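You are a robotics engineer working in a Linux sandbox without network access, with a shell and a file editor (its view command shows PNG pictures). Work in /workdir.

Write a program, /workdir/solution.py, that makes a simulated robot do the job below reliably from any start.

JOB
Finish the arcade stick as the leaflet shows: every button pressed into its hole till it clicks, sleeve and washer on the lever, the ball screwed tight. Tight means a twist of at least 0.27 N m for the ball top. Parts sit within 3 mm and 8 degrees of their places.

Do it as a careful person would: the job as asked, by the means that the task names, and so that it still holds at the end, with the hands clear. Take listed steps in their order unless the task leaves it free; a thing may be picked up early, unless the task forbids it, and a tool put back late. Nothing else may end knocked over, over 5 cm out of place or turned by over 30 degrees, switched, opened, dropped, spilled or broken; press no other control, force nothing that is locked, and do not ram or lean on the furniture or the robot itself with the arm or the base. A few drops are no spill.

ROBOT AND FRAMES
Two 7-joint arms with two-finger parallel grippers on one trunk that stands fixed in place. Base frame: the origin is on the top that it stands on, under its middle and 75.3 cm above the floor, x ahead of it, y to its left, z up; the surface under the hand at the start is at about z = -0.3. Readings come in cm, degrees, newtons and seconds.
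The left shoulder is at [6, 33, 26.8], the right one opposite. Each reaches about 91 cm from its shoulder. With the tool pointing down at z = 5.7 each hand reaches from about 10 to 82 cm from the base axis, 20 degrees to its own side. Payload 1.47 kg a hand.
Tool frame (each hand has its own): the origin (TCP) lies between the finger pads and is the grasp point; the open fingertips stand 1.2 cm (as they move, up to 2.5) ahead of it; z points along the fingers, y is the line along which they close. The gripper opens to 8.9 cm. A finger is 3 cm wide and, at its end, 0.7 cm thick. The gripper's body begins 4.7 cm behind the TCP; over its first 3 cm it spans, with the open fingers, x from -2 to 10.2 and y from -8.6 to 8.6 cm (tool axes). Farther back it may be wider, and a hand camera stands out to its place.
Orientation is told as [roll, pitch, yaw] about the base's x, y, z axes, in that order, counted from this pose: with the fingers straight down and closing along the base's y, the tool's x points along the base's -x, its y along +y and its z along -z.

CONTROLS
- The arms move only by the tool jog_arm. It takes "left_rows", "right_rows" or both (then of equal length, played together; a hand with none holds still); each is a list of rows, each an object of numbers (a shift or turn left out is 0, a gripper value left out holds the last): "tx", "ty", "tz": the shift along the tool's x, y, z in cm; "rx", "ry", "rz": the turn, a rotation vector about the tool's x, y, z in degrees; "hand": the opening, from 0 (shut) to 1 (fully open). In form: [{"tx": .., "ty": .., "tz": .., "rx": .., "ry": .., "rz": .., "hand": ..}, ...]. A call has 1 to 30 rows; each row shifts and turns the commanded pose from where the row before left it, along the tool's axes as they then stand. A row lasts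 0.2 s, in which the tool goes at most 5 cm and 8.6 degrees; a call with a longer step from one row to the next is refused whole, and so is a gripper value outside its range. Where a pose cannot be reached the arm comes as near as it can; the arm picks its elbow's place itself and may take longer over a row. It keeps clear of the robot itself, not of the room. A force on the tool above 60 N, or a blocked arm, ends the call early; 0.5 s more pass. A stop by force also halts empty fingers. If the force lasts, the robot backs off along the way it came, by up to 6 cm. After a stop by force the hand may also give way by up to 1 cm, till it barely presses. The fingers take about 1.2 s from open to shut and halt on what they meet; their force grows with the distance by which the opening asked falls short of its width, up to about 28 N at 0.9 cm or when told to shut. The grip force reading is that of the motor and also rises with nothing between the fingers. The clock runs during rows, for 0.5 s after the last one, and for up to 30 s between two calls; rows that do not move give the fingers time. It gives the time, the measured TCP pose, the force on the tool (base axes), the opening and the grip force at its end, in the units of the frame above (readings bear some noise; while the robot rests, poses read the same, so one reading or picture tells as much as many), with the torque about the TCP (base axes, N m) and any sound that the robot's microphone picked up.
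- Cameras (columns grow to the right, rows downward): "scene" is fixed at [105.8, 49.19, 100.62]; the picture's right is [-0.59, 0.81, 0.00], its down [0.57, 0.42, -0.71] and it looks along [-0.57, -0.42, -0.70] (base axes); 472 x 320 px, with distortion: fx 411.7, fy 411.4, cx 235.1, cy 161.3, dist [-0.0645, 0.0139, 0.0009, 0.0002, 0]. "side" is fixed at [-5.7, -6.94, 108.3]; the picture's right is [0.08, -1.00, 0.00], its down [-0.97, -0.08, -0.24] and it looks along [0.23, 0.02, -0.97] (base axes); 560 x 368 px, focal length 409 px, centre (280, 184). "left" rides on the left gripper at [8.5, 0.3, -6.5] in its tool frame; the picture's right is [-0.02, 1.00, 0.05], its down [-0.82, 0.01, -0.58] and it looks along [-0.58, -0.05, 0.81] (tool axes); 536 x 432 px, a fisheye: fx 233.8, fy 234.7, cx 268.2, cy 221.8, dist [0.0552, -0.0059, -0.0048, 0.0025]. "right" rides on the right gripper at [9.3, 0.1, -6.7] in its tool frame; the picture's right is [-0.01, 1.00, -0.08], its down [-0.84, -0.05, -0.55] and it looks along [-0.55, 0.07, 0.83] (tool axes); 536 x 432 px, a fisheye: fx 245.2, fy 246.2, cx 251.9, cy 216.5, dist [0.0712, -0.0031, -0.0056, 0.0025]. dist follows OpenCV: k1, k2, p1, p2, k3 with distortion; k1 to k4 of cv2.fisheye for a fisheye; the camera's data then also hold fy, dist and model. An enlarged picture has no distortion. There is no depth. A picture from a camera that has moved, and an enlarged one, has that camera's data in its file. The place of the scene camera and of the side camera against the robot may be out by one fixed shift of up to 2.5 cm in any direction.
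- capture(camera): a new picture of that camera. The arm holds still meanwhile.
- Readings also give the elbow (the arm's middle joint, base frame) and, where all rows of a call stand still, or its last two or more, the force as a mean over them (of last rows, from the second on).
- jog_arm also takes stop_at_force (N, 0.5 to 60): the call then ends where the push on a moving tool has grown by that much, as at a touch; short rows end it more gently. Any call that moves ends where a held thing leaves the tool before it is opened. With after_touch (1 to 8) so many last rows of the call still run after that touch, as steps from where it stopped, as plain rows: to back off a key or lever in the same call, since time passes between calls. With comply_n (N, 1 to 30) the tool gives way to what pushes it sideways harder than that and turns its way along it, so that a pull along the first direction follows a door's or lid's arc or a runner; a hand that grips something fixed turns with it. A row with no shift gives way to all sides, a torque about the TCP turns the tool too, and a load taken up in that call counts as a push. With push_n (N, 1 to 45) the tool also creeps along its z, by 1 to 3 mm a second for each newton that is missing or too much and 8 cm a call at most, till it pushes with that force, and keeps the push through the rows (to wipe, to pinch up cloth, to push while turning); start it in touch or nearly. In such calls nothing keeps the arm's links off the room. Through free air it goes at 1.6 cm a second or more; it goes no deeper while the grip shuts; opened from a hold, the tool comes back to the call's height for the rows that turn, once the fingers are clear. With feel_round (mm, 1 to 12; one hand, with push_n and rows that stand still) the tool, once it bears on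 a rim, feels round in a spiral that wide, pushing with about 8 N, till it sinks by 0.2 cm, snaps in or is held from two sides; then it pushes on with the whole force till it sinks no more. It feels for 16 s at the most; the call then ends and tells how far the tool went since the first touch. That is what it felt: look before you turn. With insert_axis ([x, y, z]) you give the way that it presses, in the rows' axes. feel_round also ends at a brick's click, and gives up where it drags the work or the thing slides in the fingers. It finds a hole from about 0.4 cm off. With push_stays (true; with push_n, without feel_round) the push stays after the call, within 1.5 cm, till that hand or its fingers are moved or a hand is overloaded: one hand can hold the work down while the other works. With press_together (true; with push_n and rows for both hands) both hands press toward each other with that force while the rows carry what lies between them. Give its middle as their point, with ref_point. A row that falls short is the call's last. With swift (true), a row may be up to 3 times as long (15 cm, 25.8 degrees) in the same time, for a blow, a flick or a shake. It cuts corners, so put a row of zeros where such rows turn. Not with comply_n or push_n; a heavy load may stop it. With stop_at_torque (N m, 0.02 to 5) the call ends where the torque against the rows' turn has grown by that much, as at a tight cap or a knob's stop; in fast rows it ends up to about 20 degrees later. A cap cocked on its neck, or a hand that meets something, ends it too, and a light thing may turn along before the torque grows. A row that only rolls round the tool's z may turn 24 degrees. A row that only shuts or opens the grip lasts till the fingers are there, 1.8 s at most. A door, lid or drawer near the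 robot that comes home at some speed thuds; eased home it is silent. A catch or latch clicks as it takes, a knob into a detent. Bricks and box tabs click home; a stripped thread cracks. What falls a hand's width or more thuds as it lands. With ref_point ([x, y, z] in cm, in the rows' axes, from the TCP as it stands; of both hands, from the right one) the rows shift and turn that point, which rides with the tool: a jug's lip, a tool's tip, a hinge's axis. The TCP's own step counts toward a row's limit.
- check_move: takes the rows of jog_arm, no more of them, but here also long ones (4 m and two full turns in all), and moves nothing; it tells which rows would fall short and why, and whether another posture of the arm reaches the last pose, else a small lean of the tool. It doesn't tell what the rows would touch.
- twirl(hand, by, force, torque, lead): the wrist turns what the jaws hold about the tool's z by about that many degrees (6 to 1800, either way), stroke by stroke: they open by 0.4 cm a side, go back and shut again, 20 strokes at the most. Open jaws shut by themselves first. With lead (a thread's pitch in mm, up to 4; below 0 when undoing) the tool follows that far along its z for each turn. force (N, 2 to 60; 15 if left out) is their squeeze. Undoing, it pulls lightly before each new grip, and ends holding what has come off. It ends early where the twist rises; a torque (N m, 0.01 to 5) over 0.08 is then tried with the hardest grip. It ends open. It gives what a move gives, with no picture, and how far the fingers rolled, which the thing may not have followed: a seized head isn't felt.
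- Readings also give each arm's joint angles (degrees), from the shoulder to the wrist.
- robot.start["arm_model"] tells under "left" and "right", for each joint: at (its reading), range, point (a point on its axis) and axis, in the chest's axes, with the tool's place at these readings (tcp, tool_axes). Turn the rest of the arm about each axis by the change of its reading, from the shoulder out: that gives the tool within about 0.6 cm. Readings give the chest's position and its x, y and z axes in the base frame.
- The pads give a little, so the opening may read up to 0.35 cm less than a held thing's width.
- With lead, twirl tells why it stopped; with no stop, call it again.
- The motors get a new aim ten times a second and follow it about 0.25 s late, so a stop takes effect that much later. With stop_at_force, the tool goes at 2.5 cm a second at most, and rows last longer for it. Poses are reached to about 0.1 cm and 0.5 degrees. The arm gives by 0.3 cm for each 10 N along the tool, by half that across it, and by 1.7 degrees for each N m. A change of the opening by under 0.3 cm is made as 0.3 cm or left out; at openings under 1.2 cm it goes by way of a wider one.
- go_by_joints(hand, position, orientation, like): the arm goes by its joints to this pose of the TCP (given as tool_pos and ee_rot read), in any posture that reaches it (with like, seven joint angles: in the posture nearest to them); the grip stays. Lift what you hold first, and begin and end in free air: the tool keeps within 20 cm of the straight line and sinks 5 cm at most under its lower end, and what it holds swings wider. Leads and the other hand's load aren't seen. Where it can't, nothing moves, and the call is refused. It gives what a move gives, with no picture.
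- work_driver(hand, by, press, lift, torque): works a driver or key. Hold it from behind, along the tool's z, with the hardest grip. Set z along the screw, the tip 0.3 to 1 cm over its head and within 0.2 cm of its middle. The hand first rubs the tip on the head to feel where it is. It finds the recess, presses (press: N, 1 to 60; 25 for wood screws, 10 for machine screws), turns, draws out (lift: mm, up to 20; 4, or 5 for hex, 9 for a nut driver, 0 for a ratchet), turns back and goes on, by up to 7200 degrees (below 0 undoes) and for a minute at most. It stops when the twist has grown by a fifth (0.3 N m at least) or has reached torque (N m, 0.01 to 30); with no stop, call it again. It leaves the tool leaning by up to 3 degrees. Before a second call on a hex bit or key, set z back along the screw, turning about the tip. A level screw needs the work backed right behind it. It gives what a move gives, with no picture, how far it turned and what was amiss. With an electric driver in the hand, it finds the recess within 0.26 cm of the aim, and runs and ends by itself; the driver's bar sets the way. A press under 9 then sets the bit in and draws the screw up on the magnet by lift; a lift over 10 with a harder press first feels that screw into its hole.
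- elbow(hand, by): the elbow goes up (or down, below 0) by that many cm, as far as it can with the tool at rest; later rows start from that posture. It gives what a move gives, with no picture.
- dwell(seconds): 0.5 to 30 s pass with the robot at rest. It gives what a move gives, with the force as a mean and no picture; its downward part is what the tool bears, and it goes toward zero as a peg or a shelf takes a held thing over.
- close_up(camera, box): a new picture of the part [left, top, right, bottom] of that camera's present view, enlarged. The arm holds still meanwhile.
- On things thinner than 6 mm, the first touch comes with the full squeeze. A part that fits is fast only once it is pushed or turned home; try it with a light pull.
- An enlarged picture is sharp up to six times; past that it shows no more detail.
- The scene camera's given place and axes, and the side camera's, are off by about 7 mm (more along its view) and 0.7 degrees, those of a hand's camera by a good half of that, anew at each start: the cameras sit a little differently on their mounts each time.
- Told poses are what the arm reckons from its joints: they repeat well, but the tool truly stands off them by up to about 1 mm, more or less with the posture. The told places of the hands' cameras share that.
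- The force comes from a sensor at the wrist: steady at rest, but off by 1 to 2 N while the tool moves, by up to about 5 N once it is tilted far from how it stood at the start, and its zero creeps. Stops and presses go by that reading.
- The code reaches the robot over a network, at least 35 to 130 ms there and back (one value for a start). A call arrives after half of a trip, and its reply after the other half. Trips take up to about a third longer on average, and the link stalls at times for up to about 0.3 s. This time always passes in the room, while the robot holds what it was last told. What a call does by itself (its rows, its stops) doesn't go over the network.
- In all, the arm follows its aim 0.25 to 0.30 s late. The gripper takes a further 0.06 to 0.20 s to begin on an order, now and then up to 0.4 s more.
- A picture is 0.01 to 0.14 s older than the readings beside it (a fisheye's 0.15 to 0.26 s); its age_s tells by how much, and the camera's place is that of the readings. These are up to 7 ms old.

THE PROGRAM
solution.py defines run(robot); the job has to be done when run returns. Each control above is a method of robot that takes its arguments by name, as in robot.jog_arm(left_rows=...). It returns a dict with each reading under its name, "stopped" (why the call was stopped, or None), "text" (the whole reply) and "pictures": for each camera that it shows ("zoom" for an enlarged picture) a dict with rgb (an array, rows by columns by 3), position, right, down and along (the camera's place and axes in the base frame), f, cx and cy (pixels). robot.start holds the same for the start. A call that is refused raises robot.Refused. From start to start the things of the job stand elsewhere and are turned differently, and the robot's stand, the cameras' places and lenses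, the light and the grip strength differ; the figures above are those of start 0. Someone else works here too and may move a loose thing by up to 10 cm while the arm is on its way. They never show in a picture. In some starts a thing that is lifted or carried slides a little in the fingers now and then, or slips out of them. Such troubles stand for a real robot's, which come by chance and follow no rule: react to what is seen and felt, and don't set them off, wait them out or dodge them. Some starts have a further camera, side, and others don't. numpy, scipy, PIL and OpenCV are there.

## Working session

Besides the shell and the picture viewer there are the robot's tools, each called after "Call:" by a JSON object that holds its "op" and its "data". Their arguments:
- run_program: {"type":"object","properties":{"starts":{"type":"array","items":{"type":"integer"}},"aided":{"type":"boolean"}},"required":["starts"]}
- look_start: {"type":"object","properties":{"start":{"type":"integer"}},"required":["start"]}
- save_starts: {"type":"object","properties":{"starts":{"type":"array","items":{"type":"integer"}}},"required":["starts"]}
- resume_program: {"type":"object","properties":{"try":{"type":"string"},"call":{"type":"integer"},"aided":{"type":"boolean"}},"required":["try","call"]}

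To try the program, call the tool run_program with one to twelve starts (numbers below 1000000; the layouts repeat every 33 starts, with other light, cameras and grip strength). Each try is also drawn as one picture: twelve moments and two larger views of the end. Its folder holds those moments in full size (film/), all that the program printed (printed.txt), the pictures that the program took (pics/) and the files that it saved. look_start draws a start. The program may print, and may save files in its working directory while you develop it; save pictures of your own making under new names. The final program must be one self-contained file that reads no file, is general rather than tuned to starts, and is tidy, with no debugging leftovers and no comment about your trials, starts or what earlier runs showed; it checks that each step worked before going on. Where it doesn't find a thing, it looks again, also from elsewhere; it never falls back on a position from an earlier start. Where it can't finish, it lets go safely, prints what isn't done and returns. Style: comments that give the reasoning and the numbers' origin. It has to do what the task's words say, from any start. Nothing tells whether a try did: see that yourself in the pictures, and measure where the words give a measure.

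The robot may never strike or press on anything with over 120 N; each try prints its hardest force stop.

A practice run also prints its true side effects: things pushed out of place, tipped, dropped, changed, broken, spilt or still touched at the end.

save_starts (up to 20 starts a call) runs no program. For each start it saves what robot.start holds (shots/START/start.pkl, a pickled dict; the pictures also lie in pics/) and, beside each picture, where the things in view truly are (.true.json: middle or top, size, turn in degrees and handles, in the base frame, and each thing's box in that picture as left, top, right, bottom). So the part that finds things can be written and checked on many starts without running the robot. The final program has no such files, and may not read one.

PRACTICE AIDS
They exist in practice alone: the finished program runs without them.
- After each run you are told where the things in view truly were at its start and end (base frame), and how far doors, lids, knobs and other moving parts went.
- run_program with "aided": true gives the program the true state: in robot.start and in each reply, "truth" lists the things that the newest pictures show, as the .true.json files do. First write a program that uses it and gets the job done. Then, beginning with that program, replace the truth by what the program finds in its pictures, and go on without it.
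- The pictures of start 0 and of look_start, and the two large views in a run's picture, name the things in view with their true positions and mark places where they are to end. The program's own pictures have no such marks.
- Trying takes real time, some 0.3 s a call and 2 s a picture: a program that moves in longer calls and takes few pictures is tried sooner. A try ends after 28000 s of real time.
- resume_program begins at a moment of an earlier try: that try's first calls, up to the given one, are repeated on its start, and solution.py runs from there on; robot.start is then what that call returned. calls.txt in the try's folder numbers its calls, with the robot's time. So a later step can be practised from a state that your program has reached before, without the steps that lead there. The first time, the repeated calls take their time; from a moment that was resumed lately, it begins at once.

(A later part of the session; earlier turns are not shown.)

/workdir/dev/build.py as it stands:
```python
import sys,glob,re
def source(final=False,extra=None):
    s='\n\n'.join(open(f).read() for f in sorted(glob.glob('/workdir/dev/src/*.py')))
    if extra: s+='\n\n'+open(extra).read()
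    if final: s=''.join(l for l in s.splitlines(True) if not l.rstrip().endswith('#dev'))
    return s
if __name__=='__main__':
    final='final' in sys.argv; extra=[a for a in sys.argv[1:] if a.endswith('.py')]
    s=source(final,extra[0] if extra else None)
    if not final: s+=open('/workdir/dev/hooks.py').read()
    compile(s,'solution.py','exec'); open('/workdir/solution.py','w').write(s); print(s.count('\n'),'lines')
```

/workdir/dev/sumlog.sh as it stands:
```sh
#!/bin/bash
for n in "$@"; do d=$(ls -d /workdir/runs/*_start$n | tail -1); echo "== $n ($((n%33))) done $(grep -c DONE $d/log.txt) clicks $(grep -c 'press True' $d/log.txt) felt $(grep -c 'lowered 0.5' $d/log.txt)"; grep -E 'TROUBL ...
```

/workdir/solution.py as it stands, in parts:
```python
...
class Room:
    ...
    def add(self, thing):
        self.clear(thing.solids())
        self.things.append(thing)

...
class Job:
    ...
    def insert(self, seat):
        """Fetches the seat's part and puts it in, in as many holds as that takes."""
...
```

Call:
{"op": "run_program", "data": {"starts": [4076,4077,4078,4086,4091,4084,4062,4089,4071,4081,4083,4060]}}

```text
start 4076: the program ran to its end; ended at 1002 s after 613 calls; force stops 0; side effects: none; picture: runs/035_start4076/film.png
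truly, at the start (base frame, cm): arcade stick case middle [44.9, -2.5, 4.3], turned 76.0 degrees; shaft sleeve middle [34.7, 11.7, 1.7], turned -177.0 degrees; dust washer middle [40.9, 22.9, 1.8], turned -90.0 degrees; large red pushbutton middle [61.8, 0.7, 1.8], turned -21.0 degrees; large yellow pushbutton middle [39.9, -32.3, 1.8], turned -152.0 degrees; large green pushbutton middle [21.9, -29.1, 0.9], turned -157.0 degrees; large blue pushbutton middle [52.6, 17.8, 1.8], turned 84.0 degrees; large blue pushbutton middle [50.5, -26.0, 1.8], turned 89.0 degrees; large red pushbutton middle [64.5, -12.3, 0.9], turned -68.0 degrees; large yellow pushbutton middle [40.8, 37.0, 0.9], turned 2.0 degrees; large green pushbutton middle [48.2, -19.2, 1.8], turned -167.0 degrees; small white pushbutton middle [56.5, 19.7, 1.8], turned -135.0 degrees; small orange pushbutton middle [32.0, -1.2, 1.8], turned 149.0 degrees; small orange pushbutton middle [47.0, 35.2, 0.9], turned 22.0 degrees; small white pushbutton middle [44.5, -37.9, 0.9], turned -103.0 degrees; ball top middle [41.9, 15.8, 2.1], turned -63.0 degrees
truly, at the end (base frame, cm): arcade stick case middle [44.9, -2.5, 4.3], turned 76.0 degrees; shaft sleeve middle [44.3, -10.3, 6.0], turned 162.0 degrees; dust washer middle [44.4, -10.3, 5.0], turned -118.0 degrees; large red pushbutton middle [45.3, -4.0, 4.4], turned -20.0 degrees; large yellow pushbutton middle [49.3, 2.1, 4.4], turned -51.0 degrees; large green pushbutton middle [50.7, 5.3, 4.4], turned 101.0 degrees; large blue pushbutton middle [47.1, 6.2, 4.4], turned 78.0 degrees; large blue pushbutton middle [48.9, -4.9, 4.4], turned 159.0 degrees; large red pushbutton middle [48.4, -1.3, 4.4], turned -9.0 degrees; large yellow pushbutton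 middle [44.8, -0.4, 4.4], turned -79.0 degrees; large green pushbutton middle [45.7, 3.0, 4.4], turned 171.0 degrees; small white pushbutton middle [39.1, -2.4, 4.4], turned -135.0 degrees; small orange pushbutton middle [40.8, 4.2, 4.4], turned 71.0 degrees; small orange pushbutton middle [39.9, 0.8, 4.4], turned -25.0 degrees; small white pushbutton middle [41.6, 7.6, 4.4], turned -95.0 degrees; ball top middle [44.3, -10.3, 8.7], turned 166.0 degrees
The arcade stick is finished.

start 4077: the program ran to its end; ended at 1055 s after 654 calls; force stops 0; side effects: none; picture: runs/035_start4077/film.png
truly, at the start (base frame, cm): arcade stick case middle [56.7, 8.6, 4.5], turned 97.0 degrees; shaft sleeve middle [72.7, 26.1, 1.7], turned -101.0 degrees; dust washer middle [44.9, 31.1, 1.9], turned 84.0 degrees; large red pushbutton middle [74.5, 4.4, 1.9], turned -156.0 degrees; large yellow pushbutton middle [77.8, -0.4, 0.9], turned -173.0 degrees; large green pushbutton middle [60.3, 42.0, 1.9], turned -31.0 degrees; large blue pushbutton middle [57.2, 29.3, 1.9], turned 18.0 degrees; large blue pushbutton middle [69.6, 37.5, 1.9], turned 104.0 degrees; large red pushbutton middle [76.3, -21.8, 1.9], turned -151.0 degrees; large yellow pushbutton middle [57.2, -16.3, 1.9], turned 44.0 degrees; large green pushbutton middle [42.0, -17.8, 0.9], turned -63.0 degrees; small white pushbutton middle [63.8, 26.6, 1.9], turned -129.0 degrees; small orange pushbutton middle [70.0, -23.7, 1.9], turned -105.0 degrees; small orange pushbutton middle [76.1, 28.9, 0.9], turned -44.0 degrees; small white pushbutton middle [46.7, -11.1, 1.9], turned 33.0 degrees; ball top middle [41.2, 36.0, 2.2], turned -79.0 degrees
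truly, at the end (base frame, cm): arcade stick case middle [56.3, 8.7, 4.5], turned 97.0 degrees; shaft sleeve middle [58.7, 0.8, 6.3], turned -111.0 degrees; dust washer middle [58.7, 0.8, 5.2], turned 125.0 degrees; large red pushbutton middle [59.2, 11.3, 4.6], turned 133.0 degrees; large yellow pushbutton middle [58.8, 14.9, 4.6], turned 88.0 degrees; large green pushbutton middle [54.9, 14.4, 4.6], turned -80.0 degrees; large blue pushbutton middle [55.1, 18.1, 4.6], turned -33.0 degrees; large blue pushbutton middle [61.1, 7.9, 4.6], turned 61.0 degrees; large red pushbutton middle [57.2, 7.4, 4.6], turned -80.0 degrees; large yellow pushbutton middle [55.4, 10.8, 4.6], turned 32.0 degrees; large green pushbutton middle [58.9, 18.6, 4.6], turned 9.0 degrees; small white pushbutton middle [49.2, 17.4, 4.6], turned -170.0 degrees; small orange pushbutton middle [50.1, 10.1, 4.6], turned -91.0 degrees; small orange pushbutton middle [49.6, 13.7, 4.6], turned -84.0 degrees; small white pushbutton middle [50.6, 6.6, 4.6], turned 142.0 degrees; ball top middle [58.7, 0.8, 9.1], turned -4.0 degrees
The arcade stick is finished.

start 4078: the program ran to its end; ended at 1087 s after 625 calls; force stops 0; side effects: none; picture: runs/035_start4078/film.png
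truly, at the start (base frame, cm): arcade stick case middle [50.8, 2.0, 4.3], turned 87.0 degrees; shaft sleeve middle [50.4, 24.7, 1.7], turned -5.0 degrees; dust washer middle [46.3, 23.8, 1.8], turned 94.0 degrees; large red pushbutton middle [42.9, -32.8, 0.9], turned 27.0 degrees; large yellow pushbutton middle [57.0, -26.4, 1.9], turned 125.0 degrees; large green pushbutton middle [52.9, -18.8, 1.9], turned 115.0 degrees; large blue pushbutton middle [57.7, 19.4, 1.9], turned 48.0 degrees; large blue pushbutton middle [42.3, -21.9, 1.9], turned -67.0 degrees; large red pushbutton middle [56.1, 32.8, 1.9], turned 68.0 degrees; large yellow pushbutton middle [67.6, 30.0, 1.9], turned -172.0 degrees; large green pushbutton middle [33.5, -27.0, 0.9], turned 114.0 degrees; small white pushbutton middle [63.7, 22.6, 1.9], turned 169.0 degrees; small orange pushbutton middle [75.0, -8.2, 0.9], turned 155.0 degrees; small orange pushbutton middle [46.4, 37.1, 0.9], turned -19.0 degrees; small white pushbutton middle [39.8, -16.4, 1.9], turned 40.0 degrees; ball top middle [39.9, 36.2, 1.2], turned -80.0 degrees
truly, at the end (base frame, cm): arcade stick case middle [50.5, 1.8, 4.4], turned 88.0 degrees; shaft sleeve middle [51.6, -5.9, 6.0], turned -11.0 degrees; dust washer middle [51.6, -5.8, 5.0], turned 143.0 degrees; large red pushbutton middle [53.6, 3.8, 4.4], turned 150.0 degrees; large yellow pushbutton middle [50.0, 3.9, 4.4], turned 131.0 degrees; large green pushbutton middle [50.1, 7.3, 4.4], turned 118.0 degrees; large blue pushbutton middle [50.8, 10.8, 4.4], turned 108.0 degrees; large blue pushbutton middle [54.9, 0.4, 4.4], turned -48.0 degrees; large red pushbutton middle [51.2, 0.5, 4.4], turned 85.0 degrees; large yellow pushbutton middle [53.7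, 7.2, 4.4], turned -166.0 degrees; large green pushbutton middle [54.4, 10.7, 4.4], turned 144.0 degrees; small white pushbutton middle [45.2, 10.9, 4.4], turned 177.0 degrees; small orange pushbutton middle [45.0, 4.0, 4.4], turned 72.0 degrees; small orange pushbutton middle [45.1, 7.5, 4.4], turned -77.0 degrees; small white pushbutton middle [44.9, 0.7, 4.4], turned 108.0 degrees; ball top middle [51.6, -5.9, 8.7], turned -43.0 degrees
The arcade stick is finished.

start 4086: the program ran to its end; ended at 1030 s after 628 calls; force stops 0; side effects: none; picture: runs/035_start4086/film.png
truly, at the start (base frame, cm): arcade stick case middle [49.1, 11.2, 4.4], turned -173.0 degrees; shaft sleeve middle [70.2, 30.2, 0.8], turned 152.0 degrees; dust washer middle [39.8, 28.8, 1.8], turned 97.0 degrees; large red pushbutton middle [70.6, -11.1, 1.9], turned 23.0 degrees; large yellow pushbutton middle [43.7, -10.1, 1.9], turned 2.0 degrees; large green pushbutton middle [58.6, -3.3, 1.9], turned -28.0 degrees; large blue pushbutton middle [60.9, -11.5, 1.9], turned 73.0 degrees; large blue pushbutton middle [60.0, 32.6, 1.9], turned 137.0 degrees; large red pushbutton middle [51.9, -11.1, 1.9], turned 178.0 degrees; large yellow pushbutton middle [58.3, 39.6, 1.9], turned 154.0 degrees; large green pushbutton middle [37.1, -20.6, 0.9], turned 110.0 degrees; small white pushbutton middle [37.9, 36.8, 1.9], turned -109.0 degrees; small orange pushbutton middle [53.6, -24.9, 1.9], turned 166.0 degrees; small orange pushbutton middle [50.8, 23.2, 1.9], turned 51.0 degrees; small white pushbutton middle [68.7, -24.7, 1.9], turned 171.0 degrees; ball top middle [31.3, 33.0, 1.2], turned -54.0 degrees
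truly, at the end (base frame, cm): arcade stick case middle [49.0, 11.2, 4.4], turned -173.0 degrees; shaft sleeve middle [56.6, 13.5, 6.1], turned 96.0 degrees; dust washer middle [56.7, 13.4, 5.1], turned 96.0 degrees; large red pushbutton middle [50.2, 12.1, 4.5], turned 15.0 degrees; large yellow pushbutton middle [46.9, 10.3, 4.5], turned 62.0 degrees; large green pushbutton middle [43.4, 9.9, 4.5], turned 33.0 degrees; large blue pushbutton middle [49.7, 15.8, 4.5], turned 65.0 degrees; large blue pushbutton middle [39.8, 10.0, 4.5], turned 158.0 degrees; large red pushbutton middle [46.5, 14.1, 4.5], turned 155.0 degrees; large yellow pushbutton middle [42.9, 13.6, 4.5], turned 94.0 degrees; large green pushbutton middle [39.3, 13.7, 4.5], turned 90.0 degrees; small white pushbutton middle [51.0, 5.6, 4.5], turned -89.0 degrees; small orange pushbutton middle [44.1, 4.7, 4.5], turned -151.0 degrees; small orange pushbutton middle [47.6, 5.2, 4.5], turned 2.0 degrees; small white pushbutton middle [40.5, 4.3, 4.5], turned -180.0 degrees; ball top middle [56.6, 13.5, 8.9], turned -89.0 degrees
The arcade stick is finished.

start 4091: the program ran to its end; ended at 1008 s after 619 calls; force stops 0; side effects: none; picture: runs/035_start4091/film.png
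truly, at the start (base frame, cm): arcade stick case middle [50.0, 16.3, 4.5], turned 120.0 degrees; shaft sleeve middle [37.4, 48.3, 1.0], turned 148.0 degrees; dust washer middle [39.1, 34.7, 2.0], turned 125.0 degrees; large red pushbutton middle [50.0, 38.0, 2.1], turned 160.0 degrees; large yellow pushbutton middle [47.1, -1.3, 2.1], turned -134.0 degrees; large green pushbutton middle [59.7, 46.7, 2.1], turned -42.0 degrees; large blue pushbutton middle [63.9, 21.7, 2.1], turned -115.0 degrees; large blue pushbutton middle [76.9, 0.9, 1.2], turned 73.0 degrees; large red pushbutton middle [52.3, 47.7, 2.1], turned 46.0 degrees; large yellow pushbutton middle [40.7, 42.7, 2.1], turned 35.0 degrees; large green pushbutton middle [75.3, 6.2, 1.2], turned -100.0 degrees; small white pushbutton middle [44.8, 32.2, 2.1], turned -156.0 degrees; small orange pushbutton middle [48.7, -23.4, 1.2], turned 77.0 degrees; small orange pushbutton middle [60.2, -4.8, 2.1], turned 144.0 degrees; small white pushbutton middle [64.2, 31.8, 2.1], turned -170.0 degrees; ball top middle [48.3, -18.4, 2.4], turned -8.0 degrees
truly, at the end (base frame, cm): arcade stick case middle [49.9, 16.4, 4.5], turned 120.0 degrees; shaft sleeve middle [54.9, 10.5, 6.2], turned -172.0 degrees; dust washer middle [54.9, 10.5, 5.2], turned 88.0 degrees; large red pushbutton middle [51.5, 19.7, 4.6], turned -169.0 degrees; large yellow pushbutton middle [48.4, 17.8, 4.6], turned -66.0 degrees; large green pushbutton middle [48.5, 25.9, 4.6], turned -46.0 degrees; large blue pushbutton middle [54.3, 17.4, 4.6], turned -129.0 degrees; large blue pushbutton middle [45.4, 24.0, 4.6], turned 29.0 degrees; large red pushbutton middle [51.2, 15.6, 4.6], turned 11.0 degrees; large yellow pushbutton middle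 [49.8, 22.6, 4.6], turned 60.0 degrees; large green pushbutton middle [46.7, 20.8, 4.6], turned -151.0 degrees; small white pushbutton middle [40.6, 21.2, 4.6], turned -122.0 degrees; small orange pushbutton middle [42.4, 18.3, 4.6], turned 128.0 degrees; small orange pushbutton middle [44.1, 15.3, 4.6], turned -166.0 degrees; small white pushbutton middle [45.8, 12.4, 4.6], turned 121.0 degrees; ball top middle [54.9, 10.4, 8.8], turned -177.0 degrees
The arcade stick is finished.

start 4084: the program ran to its end; ended at 1326 s after 826 calls; force stops 0; side effects: none; picture: runs/035_start4084/film.png
truly, at the start (base frame, cm): arcade stick case middle [50.8, 8.9, 4.5], turned 104.0 degrees; shaft sleeve middle [59.1, 39.5, 1.8], turned 91.0 degrees; dust washer middle [40.7, 31.8, 1.9], turned 87.0 degrees; large red pushbutton middle [75.3, -12.7, 1.0], turned -122.0 degrees; large yellow pushbutton middle [58.5, -16.3, 2.0], turned 158.0 degrees; large green pushbutton middle [50.3, -20.0, 2.0], turned 75.0 degrees; large blue pushbutton middle [61.4, 31.5, 2.0], turned 79.0 degrees; large blue pushbutton middle [74.6, -0.2, 1.0], turned -60.0 degrees; large red pushbutton middle [63.4, 11.1, 2.0], turned 138.0 degrees; large yellow pushbutton middle [31.8, 36.0, 1.0], turned 172.0 degrees; large green pushbutton middle [68.0, -1.3, 2.0], turned -123.0 degrees; small white pushbutton middle [47.9, -7.7, 2.0], turned 57.0 degrees; small orange pushbutton middle [54.8, 27.9, 2.0], turned -143.0 degrees; small orange pushbutton middle [71.0, 38.5, 1.0], turned 40.0 degrees; small white pushbutton middle [41.7, -21.6, 2.0], turned 12.0 degrees; ball top middle [75.7, 29.6, 1.3], turned -51.0 degrees
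truly, at the end (base frame, cm): arcade stick case middle [50.7, 9.0, 4.5], turned 104.0 degrees; shaft sleeve middle [53.9, 1.6, 6.2], turned 87.0 degrees; dust washer middle [53.9, 1.7, 5.2], turned 87.0 degrees; large red pushbutton middle [51.8, 7.8, 4.6], turned -22.0 degrees; large yellow pushbutton middle [49.7, 10.9, 4.6], turned 178.0 degrees; large green pushbutton middle [48.8, 14.4, 4.6], turned 77.0 degrees; large blue pushbutton middle [55.5, 8.7, 4.6], turned 9.0 degrees; large blue pushbutton middle [48.5, 18.0, 4.6], turned -12.0 degrees; large red pushbutton middle [53.3, 11.8, 4.6], turned 176.0 degrees; large yellow pushbutton middle [52.5, 15.2, 4.6], turned 146.0 degrees; large green pushbutton middle [52.2, 18.8, 4.6], turned -172.0 degrees; small white pushbutton middle [45.4, 6.3, 4.6], turned 18.0 degrees; small orange pushbutton middle [44.6, 9.7, 4.6], turned -140.0 degrees; small orange pushbutton middle [43.8, 13.1, 4.6], turned -150.0 degrees; small white pushbutton middle [42.9, 16.6, 4.6], turned 10.0 degrees; ball top middle [53.9, 1.6, 9.0], turned 162.0 degrees
The arcade stick is finished.

start 4062: the program ran to its end; ended at 1067 s after 613 calls; force stops 0; side effects: none; picture: runs/035_start4062/film.png
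truly, at the start (base frame, cm): arcade stick case middle [53.3, 5.7, 3.8], turned 94.0 degrees; shaft sleeve middle [68.1, 36.7, 1.1], turned 82.0 degrees; dust washer middle [43.2, 27.9, 1.3], turned -99.0 degrees; large red pushbutton middle [53.4, 28.2, 1.3], turned 57.0 degrees; large yellow pushbutton middle [40.0, -26.4, 0.4], turned -167.0 degrees; large green pushbutton middle [46.0, -23.2, 1.3], turned 138.0 degrees; large blue pushbutton middle [70.0, 2.9, 1.3], turned 56.0 degrees; large blue pushbutton middle [58.2, 38.9, 1.3], turned -144.0 degrees; large red pushbutton middle [68.2, 32.2, 1.3], turned -24.0 degrees; large yellow pushbutton middle [69.7, -15.8, 1.3], turned -83.0 degrees; large green pushbutton middle [51.9, -29.6, 0.4], turned -148.0 degrees; small white pushbutton middle [54.5, -11.6, 1.3], turned 97.0 degrees; small orange pushbutton middle [50.0, 24.8, 1.3], turned 145.0 degrees; small orange pushbutton middle [71.7, 17.0, 0.4], turned -138.0 degrees; small white pushbutton middle [47.2, -13.2, 1.3], turned -13.0 degrees; ball top middle [50.7, 41.7, 0.7], turned 86.0 degrees
truly, at the end (base frame, cm): arcade stick case middle [52.9, 5.7, 3.8], turned 94.0 degrees; shaft sleeve middle [54.8, -2.0, 5.5], turned 82.0 degrees; dust washer middle [54.8, -2.0, 4.5], turned -58.0 degrees; large red pushbutton middle [53.8, 4.4, 3.9], turned 65.0 degrees; large yellow pushbutton middle [55.6, 11.6, 3.9], turned -105.0 degrees; large green pushbutton middle [55.9, 15.1, 3.9], turned -141.0 degrees; large blue pushbutton middle [52.2, 14.9, 3.9], turned -1.0 degrees; large blue pushbutton middle [57.5, 4.7, 3.9], turned 104.0 degrees; large red pushbutton middle [55.9, 8.1, 3.9], turned 0.0 degrees; large yellow pushbutton middle [52.2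, 7.8, 3.9], turned -27.0 degrees; large green pushbutton middle [51.9, 11.3, 3.9], turned -169.0 degrees; small white pushbutton middle [46.5, 14.4, 3.9], turned 127.0 degrees; small orange pushbutton middle [47.0, 7.4, 3.9], turned 106.0 degrees; small orange pushbutton middle [46.7, 10.9, 3.9], turned -98.0 degrees; small white pushbutton middle [47.3, 3.9, 3.9], turned 56.0 degrees; ball top middle [54.8, -2.0, 8.3], turned 51.0 degrees
The arcade stick is finished.

start 4089: the program ran to its end; ended at 1059 s after 647 calls; force stops 0; side effects: none; picture: runs/035_start4089/film.png
truly, at the start (base frame, cm): arcade stick case middle [54.1, 16.0, 4.7], turned 111.0 degrees; shaft sleeve middle [42.4, 17.0, 2.0], turned -66.0 degrees; dust washer middle [41.8, 33.9, 2.1], turned 100.0 degrees; large red pushbutton middle [72.6, 10.7, 2.2], turned -75.0 degrees; large yellow pushbutton middle [54.4, -16.2, 2.2], turned 38.0 degrees; large green pushbutton middle [48.7, -13.0, 2.2], turned 111.0 degrees; large blue pushbutton middle [58.3, 35.3, 2.2], turned -103.0 degrees; large blue pushbutton middle [82.1, -9.5, 1.4], turned -71.0 degrees; large red pushbutton middle [40.9, 46.3, 1.2], turned 2.0 degrees; large yellow pushbutton middle [66.1, 36.8, 2.2], turned 141.0 degrees; large green pushbutton middle [36.2, 41.7, 2.2], turned 10.0 degrees; small white pushbutton middle [53.7, 31.5, 2.2], turned 104.0 degrees; small orange pushbutton middle [71.5, 2.1, 2.2], turned -3.0 degrees; small orange pushbutton middle [73.4, 26.2, 1.2], turned -144.0 degrees; small white pushbutton middle [63.4, -4.6, 2.2], turned 108.0 degrees; ball top middle [47.1, -4.7, 2.5], turned -85.0 degrees
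truly, at the end (base frame, cm): arcade stick case middle [54.1, 16.0, 4.7], turned 111.0 degrees; shaft sleeve middle [58.1, 9.2, 6.3], turned 12.0 degrees; dust washer middle [58.1, 9.2, 5.3], turned 141.0 degrees; large red pushbutton middle [56.3, 19.0, 4.7], turned -75.0 degrees; large yellow pushbutton middle [55.0, 22.3, 4.7], turned 42.0 degrees; large green pushbutton middle [54.3, 25.8, 4.7], turned 130.0 degrees; large blue pushbutton middle [58.7, 16.3, 4.7], turned -62.0 degrees; large blue pushbutton middle [50.9, 24.5, 4.7], turned 43.0 degrees; large red pushbutton middle [55.3, 15.0, 4.7], turned -86.0 degrees; large yellow pushbutton middle [52.8, 17.7, 4.7], turned -178.0 degrees; large green pushbutton middle [51.6, 21.0, 4.7], turned 30.0 degrees; small white pushbutton middle [45.6, 22.5, 4.7], turned 154.0 degrees; small orange pushbutton middle [46.8, 19.2, 4.7], turned -83.0 degrees; small orange pushbutton middle [48.1, 15.9, 4.7], turned -173.0 degrees; small white pushbutton middle [49.3, 12.7, 4.7], turned 168.0 degrees; ball top middle [58.1, 9.2, 9.0], turned -90.0 degrees
The arcade stick is finished.

start 4071: the program ran to its end; ended at 1031 s after 623 calls; force stops 0; side effects: none; picture: runs/035_start4071/film.png
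truly, at the start (base frame, cm): arcade stick case middle [54.2, 9.1, 4.1], turned 109.0 degrees; shaft sleeve middle [66.2, 29.8, 1.3], turned 64.0 degrees; dust washer middle [44.4, 31.2, 1.4], turned 83.0 degrees; large red pushbutton middle [53.4, -28.4, 0.5], turned -14.0 degrees; large yellow pushbutton middle [65.2, 44.0, 1.5], turned -28.0 degrees; large green pushbutton middle [79.5, -4.8, 0.5], turned 90.0 degrees; large blue pushbutton middle [57.4, 28.0, 1.5], turned -153.0 degrees; large blue pushbutton middle [65.2, -15.0, 1.5], turned 83.0 degrees; large red pushbutton middle [48.6, -20.1, 1.5], turned 94.0 degrees; large yellow pushbutton middle [69.2, 5.4, 1.5], turned -140.0 degrees; large green pushbutton middle [67.2, 18.5, 1.5], turned 150.0 degrees; small white pushbutton middle [71.8, -3.9, 1.5], turned 120.0 degrees; small orange pushbutton middle [51.0, 32.1, 1.5], turned -158.0 degrees; small orange pushbutton middle [36.7, 32.7, 0.5], turned -18.0 degrees; small white pushbutton middle [43.6, -24.1, 0.5], turned 106.0 degrees; ball top middle [38.4, 42.8, 0.8], turned -150.0 degrees
truly, at the end (base frame, cm): arcade stick case middle [54.1, 9.1, 4.1], turned 109.0 degrees; shaft sleeve middle [58.0, 2.0, 5.8], turned 20.0 degrees; dust washer middle [58.1, 2.0, 4.8], turned 67.0 degrees; large red pushbutton middle [55.3, 8.1, 4.1], turned 49.0 degrees; large yellow pushbutton middle [52.9, 11.0, 4.1], turned -47.0 degrees; large green pushbutton middle [51.7, 14.4, 4.1], turned 31.0 degrees; large blue pushbutton middle [51.1, 18.1, 4.1], turned -124.0 degrees; large blue pushbutton middle [58.9, 9.3, 4.1], turned 150.0 degrees; large red pushbutton middle [56.5, 12.2, 4.1], turned 64.0 degrees; large yellow pushbutton middle [55.3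, 15.7, 4.1], turned -99.0 degrees; large green pushbutton middle [54.7, 19.3, 4.1], turned 110.0 degrees; small white pushbutton middle [49.0, 5.9, 4.1], turned 119.0 degrees; small orange pushbutton middle [47.8, 9.3, 4.1], turned -145.0 degrees; small orange pushbutton middle [46.7, 12.7, 4.1], turned -70.0 degrees; small white pushbutton middle [45.5, 16.2, 4.1], turned 74.0 degrees; ball top middle [58.0, 1.9, 8.6], turned -6.0 degrees
The arcade stick is finished.

start 4081: the program ran to its end; ended at 1159 s after 693 calls; force stops 0; side effects: none; picture: runs/035_start4081/film.png
truly, at the start (base frame, cm): arcade stick case middle [57.5, 11.3, 4.9], turned 103.0 degrees; shaft sleeve middle [52.3, 40.2, 2.1], turned -33.0 degrees; dust washer middle [45.1, 31.4, 2.2], turned 112.0 degrees; large red pushbutton middle [46.7, -28.4, 1.3], turned -22.0 degrees; large yellow pushbutton middle [60.8, 32.8, 2.3], turned 71.0 degrees; large green pushbutton middle [73.8, 11.7, 2.3], turned 160.0 degrees; large blue pushbutton middle [72.4, -6.7, 2.3], turned 102.0 degrees; large blue pushbutton middle [46.3, 40.8, 2.3], turned 2.0 degrees; large red pushbutton middle [59.7, 43.2, 2.3], turned 79.0 degrees; large yellow pushbutton middle [68.0, -19.8, 2.3], turned -15.0 degrees; large green pushbutton middle [48.7, -18.4, 2.3], turned -28.0 degrees; small white pushbutton middle [71.9, 29.4, 2.3], turned 84.0 degrees; small orange pushbutton middle [72.5, -21.6, 2.3], turned 132.0 degrees; small orange pushbutton middle [67.9, 25.8, 2.3], turned -1.0 degrees; small white pushbutton middle [47.1, -3.0, 2.3], turned -88.0 degrees; ball top middle [33.5, 37.7, 1.6], turned 83.0 degrees
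truly, at the end (base frame, cm): arcade stick case middle [57.5, 11.3, 4.9], turned 103.0 degrees; shaft sleeve middle [60.6, 3.7, 6.6], turned -3.0 degrees; dust washer middle [60.7, 3.7, 5.6], turned 163.0 degrees; large red pushbutton middle [60.2, 14.1, 5.0], turned -29.0 degrees; large yellow pushbutton middle [56.4, 13.3, 5.0], turned 52.0 degrees; large green pushbutton middle [55.6, 16.8, 5.0], turned 131.0 degrees; large blue pushbutton middle [55.4, 20.5, 5.0], turned 122.0 degrees; large blue pushbutton middle [62.3, 11.0, 5.0], turned -81.0 degrees; large red pushbutton middle [58.5, 10.1, 5.0], turned 97.0 degrees; large yellow pushbutton middle [59.3, 17.7, 5.0], turned 59.0 degrees; large green pushbutton middle [59.1, 21.4, 5.0], turned -42.0 degrees; small white pushbutton middle [49.6, 19.2, 5.0], turned 126.0 degrees; small orange pushbutton middle [50.4, 15.6, 5.0], turned 159.0 degrees; small orange pushbutton middle [51.2, 12.1, 5.0], turned -73.0 degrees; small white pushbutton middle [52.0, 8.6, 5.0], turned -109.0 degrees; ball top middle [60.6, 3.7, 9.4], turned -92.0 degrees
The arcade stick is finished.

start 4083: the program ran to its end; ended at 1091 s after 640 calls; force stops 0; side effects: none; picture: runs/035_start4083/film.png
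truly, at the start (base frame, cm): arcade stick case middle [45.4, 9.6, 3.9], turned 98.0 degrees; shaft sleeve middle [33.3, 0.5, -0.2], turned -86.0 degrees; dust washer middle [34.7, 29.4, 1.4], turned 77.0 degrees; large red pushbutton middle [50.8, 35.7, 1.4], turned -180.0 degrees; large yellow pushbutton middle [43.8, 30.5, 1.4], turned -61.0 degrees; large green pushbutton middle [66.9, 18.7, 0.5], turned -22.0 degrees; large blue pushbutton middle [61.8, -0.5, 1.4], turned 55.0 degrees; large blue pushbutton middle [34.5, -23.9, 0.5], turned 177.0 degrees; large red pushbutton middle [50.5, 45.2, 0.5], turned 145.0 degrees; large yellow pushbutton middle [66.3, -6.6, 1.4], turned 18.0 degrees; large green pushbutton middle [50.9, -11.2, 1.4], turned -77.0 degrees; small white pushbutton middle [46.4, -22.5, 1.4], turned -29.0 degrees; small orange pushbutton middle [52.2, 25.7, 1.4], turned -104.0 degrees; small orange pushbutton middle [57.5, -20.9, 1.4], turned 2.0 degrees; small white pushbutton middle [63.0, 9.7, 1.4], turned -142.0 degrees; ball top middle [27.1, 34.3, 0.8], turned 11.0 degrees
truly, at the end (base frame, cm): arcade stick case middle [45.1, 9.8, 3.9], turned 95.0 degrees; shaft sleeve middle [47.1, 2.2, 5.6], turned -56.0 degrees; dust washer middle [47.1, 2.2, 4.6], turned 116.0 degrees; large red pushbutton middle [48.0, 12.1, 4.0], turned 169.0 degrees; large yellow pushbutton middle [47.7, 15.5, 4.0], turned -41.0 degrees; large green pushbutton middle [44.1, 15.2, 4.0], turned -21.0 degrees; large blue pushbutton middle [44.4, 18.7, 4.0], turned 84.0 degrees; large blue pushbutton middle [49.6, 8.8, 4.0], turned -166.0 degrees; large red pushbutton middle [46.0, 8.5, 4.0], turned 155.0 degrees; large yellow pushbutton middle [44.4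, 11.8, 4.0], turned 68.0 degrees; large green pushbutton middle [48.0, 19.0, 4.0], turned -97.0 degrees; small white pushbutton middle [38.8, 18.2, 4.0], turned -1.0 degrees; small orange pushbutton middle [39.1, 14.8, 4.0], turned -75.0 degrees; small orange pushbutton middle [39.4, 11.3, 4.0], turned -2.0 degrees; small white pushbutton middle [39.6, 8.0, 4.0], turned -154.0 degrees; ball top middle [47.1, 2.2, 8.2], turned -21.0 degrees
The arcade stick is finished.

start 4060: the program ran to its end; ended at 1134 s after 646 calls; force stops 0; side effects: none; picture: runs/035_start4060/film.png
truly, at the start (base frame, cm): arcade stick case middle [45.9, 27.5, 4.3], turned 125.0 degrees; shaft sleeve middle [26.6, 37.6, 1.5], turned 57.0 degrees; dust washer middle [24.9, 42.2, 1.7], turned -42.0 degrees; large red pushbutton middle [67.2, 1.8, 1.7], turned -171.0 degrees; large yellow pushbutton middle [45.6, -8.0, 0.7], turned -20.0 degrees; large green pushbutton middle [80.4, 16.1, 0.7], turned -134.0 degrees; large blue pushbutton middle [39.7, 45.1, 1.7], turned -118.0 degrees; large blue pushbutton middle [48.7, -10.1, 0.9], turned 103.0 degrees; large red pushbutton middle [16.3, 39.8, 0.7], turned 21.0 degrees; large yellow pushbutton middle [38.4, 56.7, 1.7], turned -28.0 degrees; large green pushbutton middle [70.7, 28.4, 0.7], turned 57.0 degrees; small white pushbutton middle [33.0, 25.3, 1.7], turned 136.0 degrees; small orange pushbutton middle [55.3, 8.3, 1.7], turned 5.0 degrees; small orange pushbutton middle [34.6, 52.2, 1.7], turned 112.0 degrees; small white pushbutton middle [73.8, 6.5, 1.7], turned -43.0 degrees; ball top middle [51.7, 41.4, 2.0], turned 82.0 degrees
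truly, at the end (base frame, cm): arcade stick case middle [45.6, 27.5, 4.3], turned 123.0 degrees; shaft sleeve middle [51.3, 21.5, 6.1], turned 149.0 degrees; dust washer middle [51.2, 21.5, 5.0], turned -95.0 degrees; large red pushbutton middle [47.1, 26.8, 4.4], turned -92.0 degrees; large yellow pushbutton middle [45.1, 34.2, 4.4], turned -31.0 degrees; large green pushbutton middle [43.6, 37.6, 4.4], turned 148.0 degrees; large blue pushbutton middle [40.4, 35.5, 4.4], turned -108.0 degrees; large blue pushbutton middle [50.3, 28.9, 4.4], turned -29.0 degrees; large red pushbutton middle [47.2, 31.1, 4.4], turned -60.0 degrees; large yellow pushbutton middle [43.9, 29.0, 4.4], turned -69.0 degrees; large green pushbutton middle [41.9, 32.1, 4.4], turned -2.0 degrees; small white pushbutton middle [35.4, 32.2, 4.4], turned 137.0 degrees; small orange pushbutton middle [37.4, 29.1, 4.4], turned 62.0 degrees; small orange pushbutton middle [39.5, 26.1, 4.4], turned -6.0 degrees; small white pushbutton middle [41.4, 23.1, 4.4], turned 52.0 degrees; ball top middle [51.3, 21.5, 8.9], turned -164.0 degrees
The arcade stick is finished.
```

```bash
cd /workdir/dev; N=40 W=90 ./sumlog.sh 4076 4077 4078 4086 4091 4084 4062 4089 4071 4081 4083 4060 | grep -v 'twirl TIGHT\|real\|CLOSER\|REFUSED\|SHOWN not\|SLID'; grep -c 'rose to the torque' ../runs/035*/log.txt | cut -d: -f2 | tr '\n' ' '; grep -l leant ../runs/035*/log.txt; grep -h '] calibrated' ../runs/035*/log.txt | awk '{print $4}' | tr '\n' ' '; python3 build.py final; cp ../solution.py /workdir/dev/final_035.py
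```

```text
== 4076 (17) done 15 clicks 12 felt 9
[227] TROUBLE small button 3 it is no longer where it was seen
== 4077 (18) done 15 clicks 12 felt 4
[272] TROUBLE small button 4 it is no longer where it was seen
[405]   < jog_arm 569.9 stopped in row 6 (left hand): the held thing left the tool; the co
[406] TROUBLE upper button 4 it is not in the fingers
== 4078 (19) done 15 clicks 12 felt 7
[467] TROUBLE lower button 3 it is no longer where it was seen
== 4086 (27) done 15 clicks 12 felt 3
[449]   < go_by_joints 625.1 stopped (left hand): the held thing left the tool; the comman
[449] TROUBLE lower button 3 the left arm stopped: stopped (left hand): the held thing lef
[473] PUT [47.36, -9.69, 1.89] 0.0 11.29
== 4091 (32) done 15 clicks 12 felt 2
[296] TROUBLE upper button 1 it is no longer where it was seen
== 4084 (25) done 15 clicks 12 felt 4
[374] TROUBLE upper button 3 it is no longer where it was seen
[613] PUT [54.29, -14.29, 2.3] 0.0 1.51
[672] PUT [54.29, -14.29, 2.38] 90.0 0.0
[684] REPLAN
[724] SHOWN 0.94 2.35 
[731] PUT [54.29, -14.29, 2.42] 57.0 8.78
[753] SHOWN 0.86 9.9 
[758] PUT [54.29, -14.29, 2.3] 0.0 5.35
[780] SHOWN 0.79 0.05 
== 4062 (3) done 15 clicks 12 felt 5
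== 4089 (30) done 15 clicks 12 felt 4
[375] PUT [55.02, -5.99, 2.32] 84.0 4.71
[392] PUT [55.02, -5.99, 2.11] 0.0 8.11
[404] TROUBLE upper button 4 it is no longer where it was seen
== 4071 (12) done 15 clicks 12 felt 5
== 4081 (22) done 15 clicks 12 felt 1
[580] PUT [56.97, -14.21, 2.72] 57.0 16.21
[602] SHOWN 0.86 5.41 
[608] PUT [56.97, -14.21, 2.6] 0.0 3.73
[630] SHOWN 0.64 0.47 
== 4083 (24) done 15 clicks 12 felt 3
[503] NO PLAN sleeve [33.36, 0.57, -0.12] 85.84
[507] NUDGE left [29.97, 4.05, 8.65] [26.65, 3.64, 8.64] [0.8, -0.1, 2.6]
[509] TROUBLE sleeve it lay too close to the leaflet
== 4060 (1) done 15 clicks 12 felt 3
[384] PUT [54.74, -1.46, 1.9] 84.0 1.79
[404] PUT [54.74, -1.46, 1.68] 0.0 13.45
2 2 2 2 2 2 2 2 2 2 2 2 0.97 0.97 0.97 0.97 0.97 0.97 0.99 0.98 0.96 0.97 0.98 0.98 2404 lines
```

```bash
cd /workdir; python3 -m py_compile solution.py && echo compiled; grep -nE '_log|_dump|_true|#dev|pickle|truth|open\(|import os|TODO|print\(' solution.py; echo ---; grep -niE '#.*(\btrial|\bstarts?\b|\bruns?\b|layout|earlier|tested|debug)' solution.py | cut -c1-140; echo ---; awk 'length>100' solution.py | wc -l; python3 - <<'E'
import ast,re,collections
src=open('solution.py').read(); t=ast.parse(src)
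loads=collections.Counter()
for n in ast.walk(t):
    if isinstance(n,ast.Name) and isinstance(n.ctx,ast.Load): loads[n.id]+=1
    if isinstance(n,ast.Attribute) and isinstance(n.ctx,ast.Load): loads[n.attr]+=1
defs=set()
for n in ast.walk(t):
    if isinstance(n,(ast.FunctionDef,ast.ClassDef)): defs.add(n.name)
    if isinstance(n,ast.Name) and isinstance(n.ctx,ast.Store): defs.add(n.id)
    if isinstance(n,ast.Attribute) and isinstance(n.ctx,ast.Store): defs.add(n.attr)
    if isinstance(n,ast.alias): defs.add((n.asname or n.name).split('.')[0])
print('unused',[d for d in defs if not loads[d]])
for f in ast.walk(t):
    if isinstance(f,ast.FunctionDef):
        st={n.id for n in ast.walk(f) if isinstance(n,ast.Name) and isinstance(n.ctx,ast.Store)}|{a.arg for a in f.args.args}
        ld={n.id for n in ast.walk(f) if isinstance(n,ast.Name) and isinstance(n.ctx,ast.Load)}
        if st-ld-{'_','self'}: print(f.name,st-ld-{'_'})
import builtins
args={a.arg for a in ast.walk(t) if isinstance(a,ast.arg)}|{h.name for h in ast.walk(t) if isinstance(h,ast.ExceptHandler)}
print('undefined',{n.id for n in ast.walk(t) if isinstance(n,ast.Name)}-defs-args-set(dir(builtins)))
E
sed -n '/def prepare/,/shapes, colours =/p' solution.py
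```

```text
compiled
2394:            print('The arcade stick is finished.')
2397:            print(f"Stopped at {trouble}.  Not done: {', '.join(left) or 'all of it'}.")
---
161:        # The free view runs from the picture's top to the fingertips; gaze is its middle.
465:# and the tangents there, which run anticlockwise round the inside as the camera sees it.
2134:        # pushing, with the camera turned away, and they start 1 cm off the page.
2239:        if seat.shape.kind == 'ball':  # start the thread while the ball is held straight
---
0
unused ['_', 'linear_sum_assignment']
guesses {'score'}
undefined set()
    def prepare(self):
        self.bench.get_ready()
        for twist in (0, 45, 90):  # a further tour is turned, to see the bench from elsewhere
            try:
                self.bench.survey(twist)
                self.touch_panel()
                break
            except Trouble:
                if twist == 90:
                    raise
        shapes, colours = self.bench.shapes, self.bench.colours
```

```bash
cd /workdir/dev; cat src/f_bench.py | sed -n '/def read_colours/,$p'; sed -i '/^from scipy.optimize import linear_sum_assignment$/d' src/a_core.py; python3 build.py final; python3 -c "import sys; sys.path.insert(0,'/workdir'); import solution; print('ok')"; md5sum ../solution.py
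```

```text
    def read_colours(self, views):
        """Each hole's colour in the drawing "from above".

        The drawing shows the finished panel at about 0.4 of its size.
        """
        points, tangents, brighter = panel_outline([True] * len(HOLES))
        scales = np.arange(0.3, 0.5, 0.005)
        outlines = [(scale * points, tangents, brighter) for scale in scales]
        middles = np.array([circle(hole, 0.45, 8)[0] for hole in HOLES])
        page = grid(self.middle, self.axes, self.half, 0.1)
        views = [view for view in views if angle(view.eye - self.middle, self.axes[:, 2]) < 60]
        for view in sorted(views, key=lambda view: -view.shows(page[:100:8, ::8]).sum())[:12]:
            score, best, middle = match([view], page, outlines)
            _log('plan', score, scales[best], (middle - self.middle) @ self.axes)  #dev
            dots = middle + scales[best] * middles @ self.axes.T
            if score > 0.55 and view.shows(dots).all():  # it scores 0.8, other drawings under 0.3
                return np.array([median_colour([view], [points]) for points in dots])
        raise Trouble('the leaflet could not be read')
2403 lines
ok
f03fecc903065819633cba49a98ea607  ../solution.py
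```

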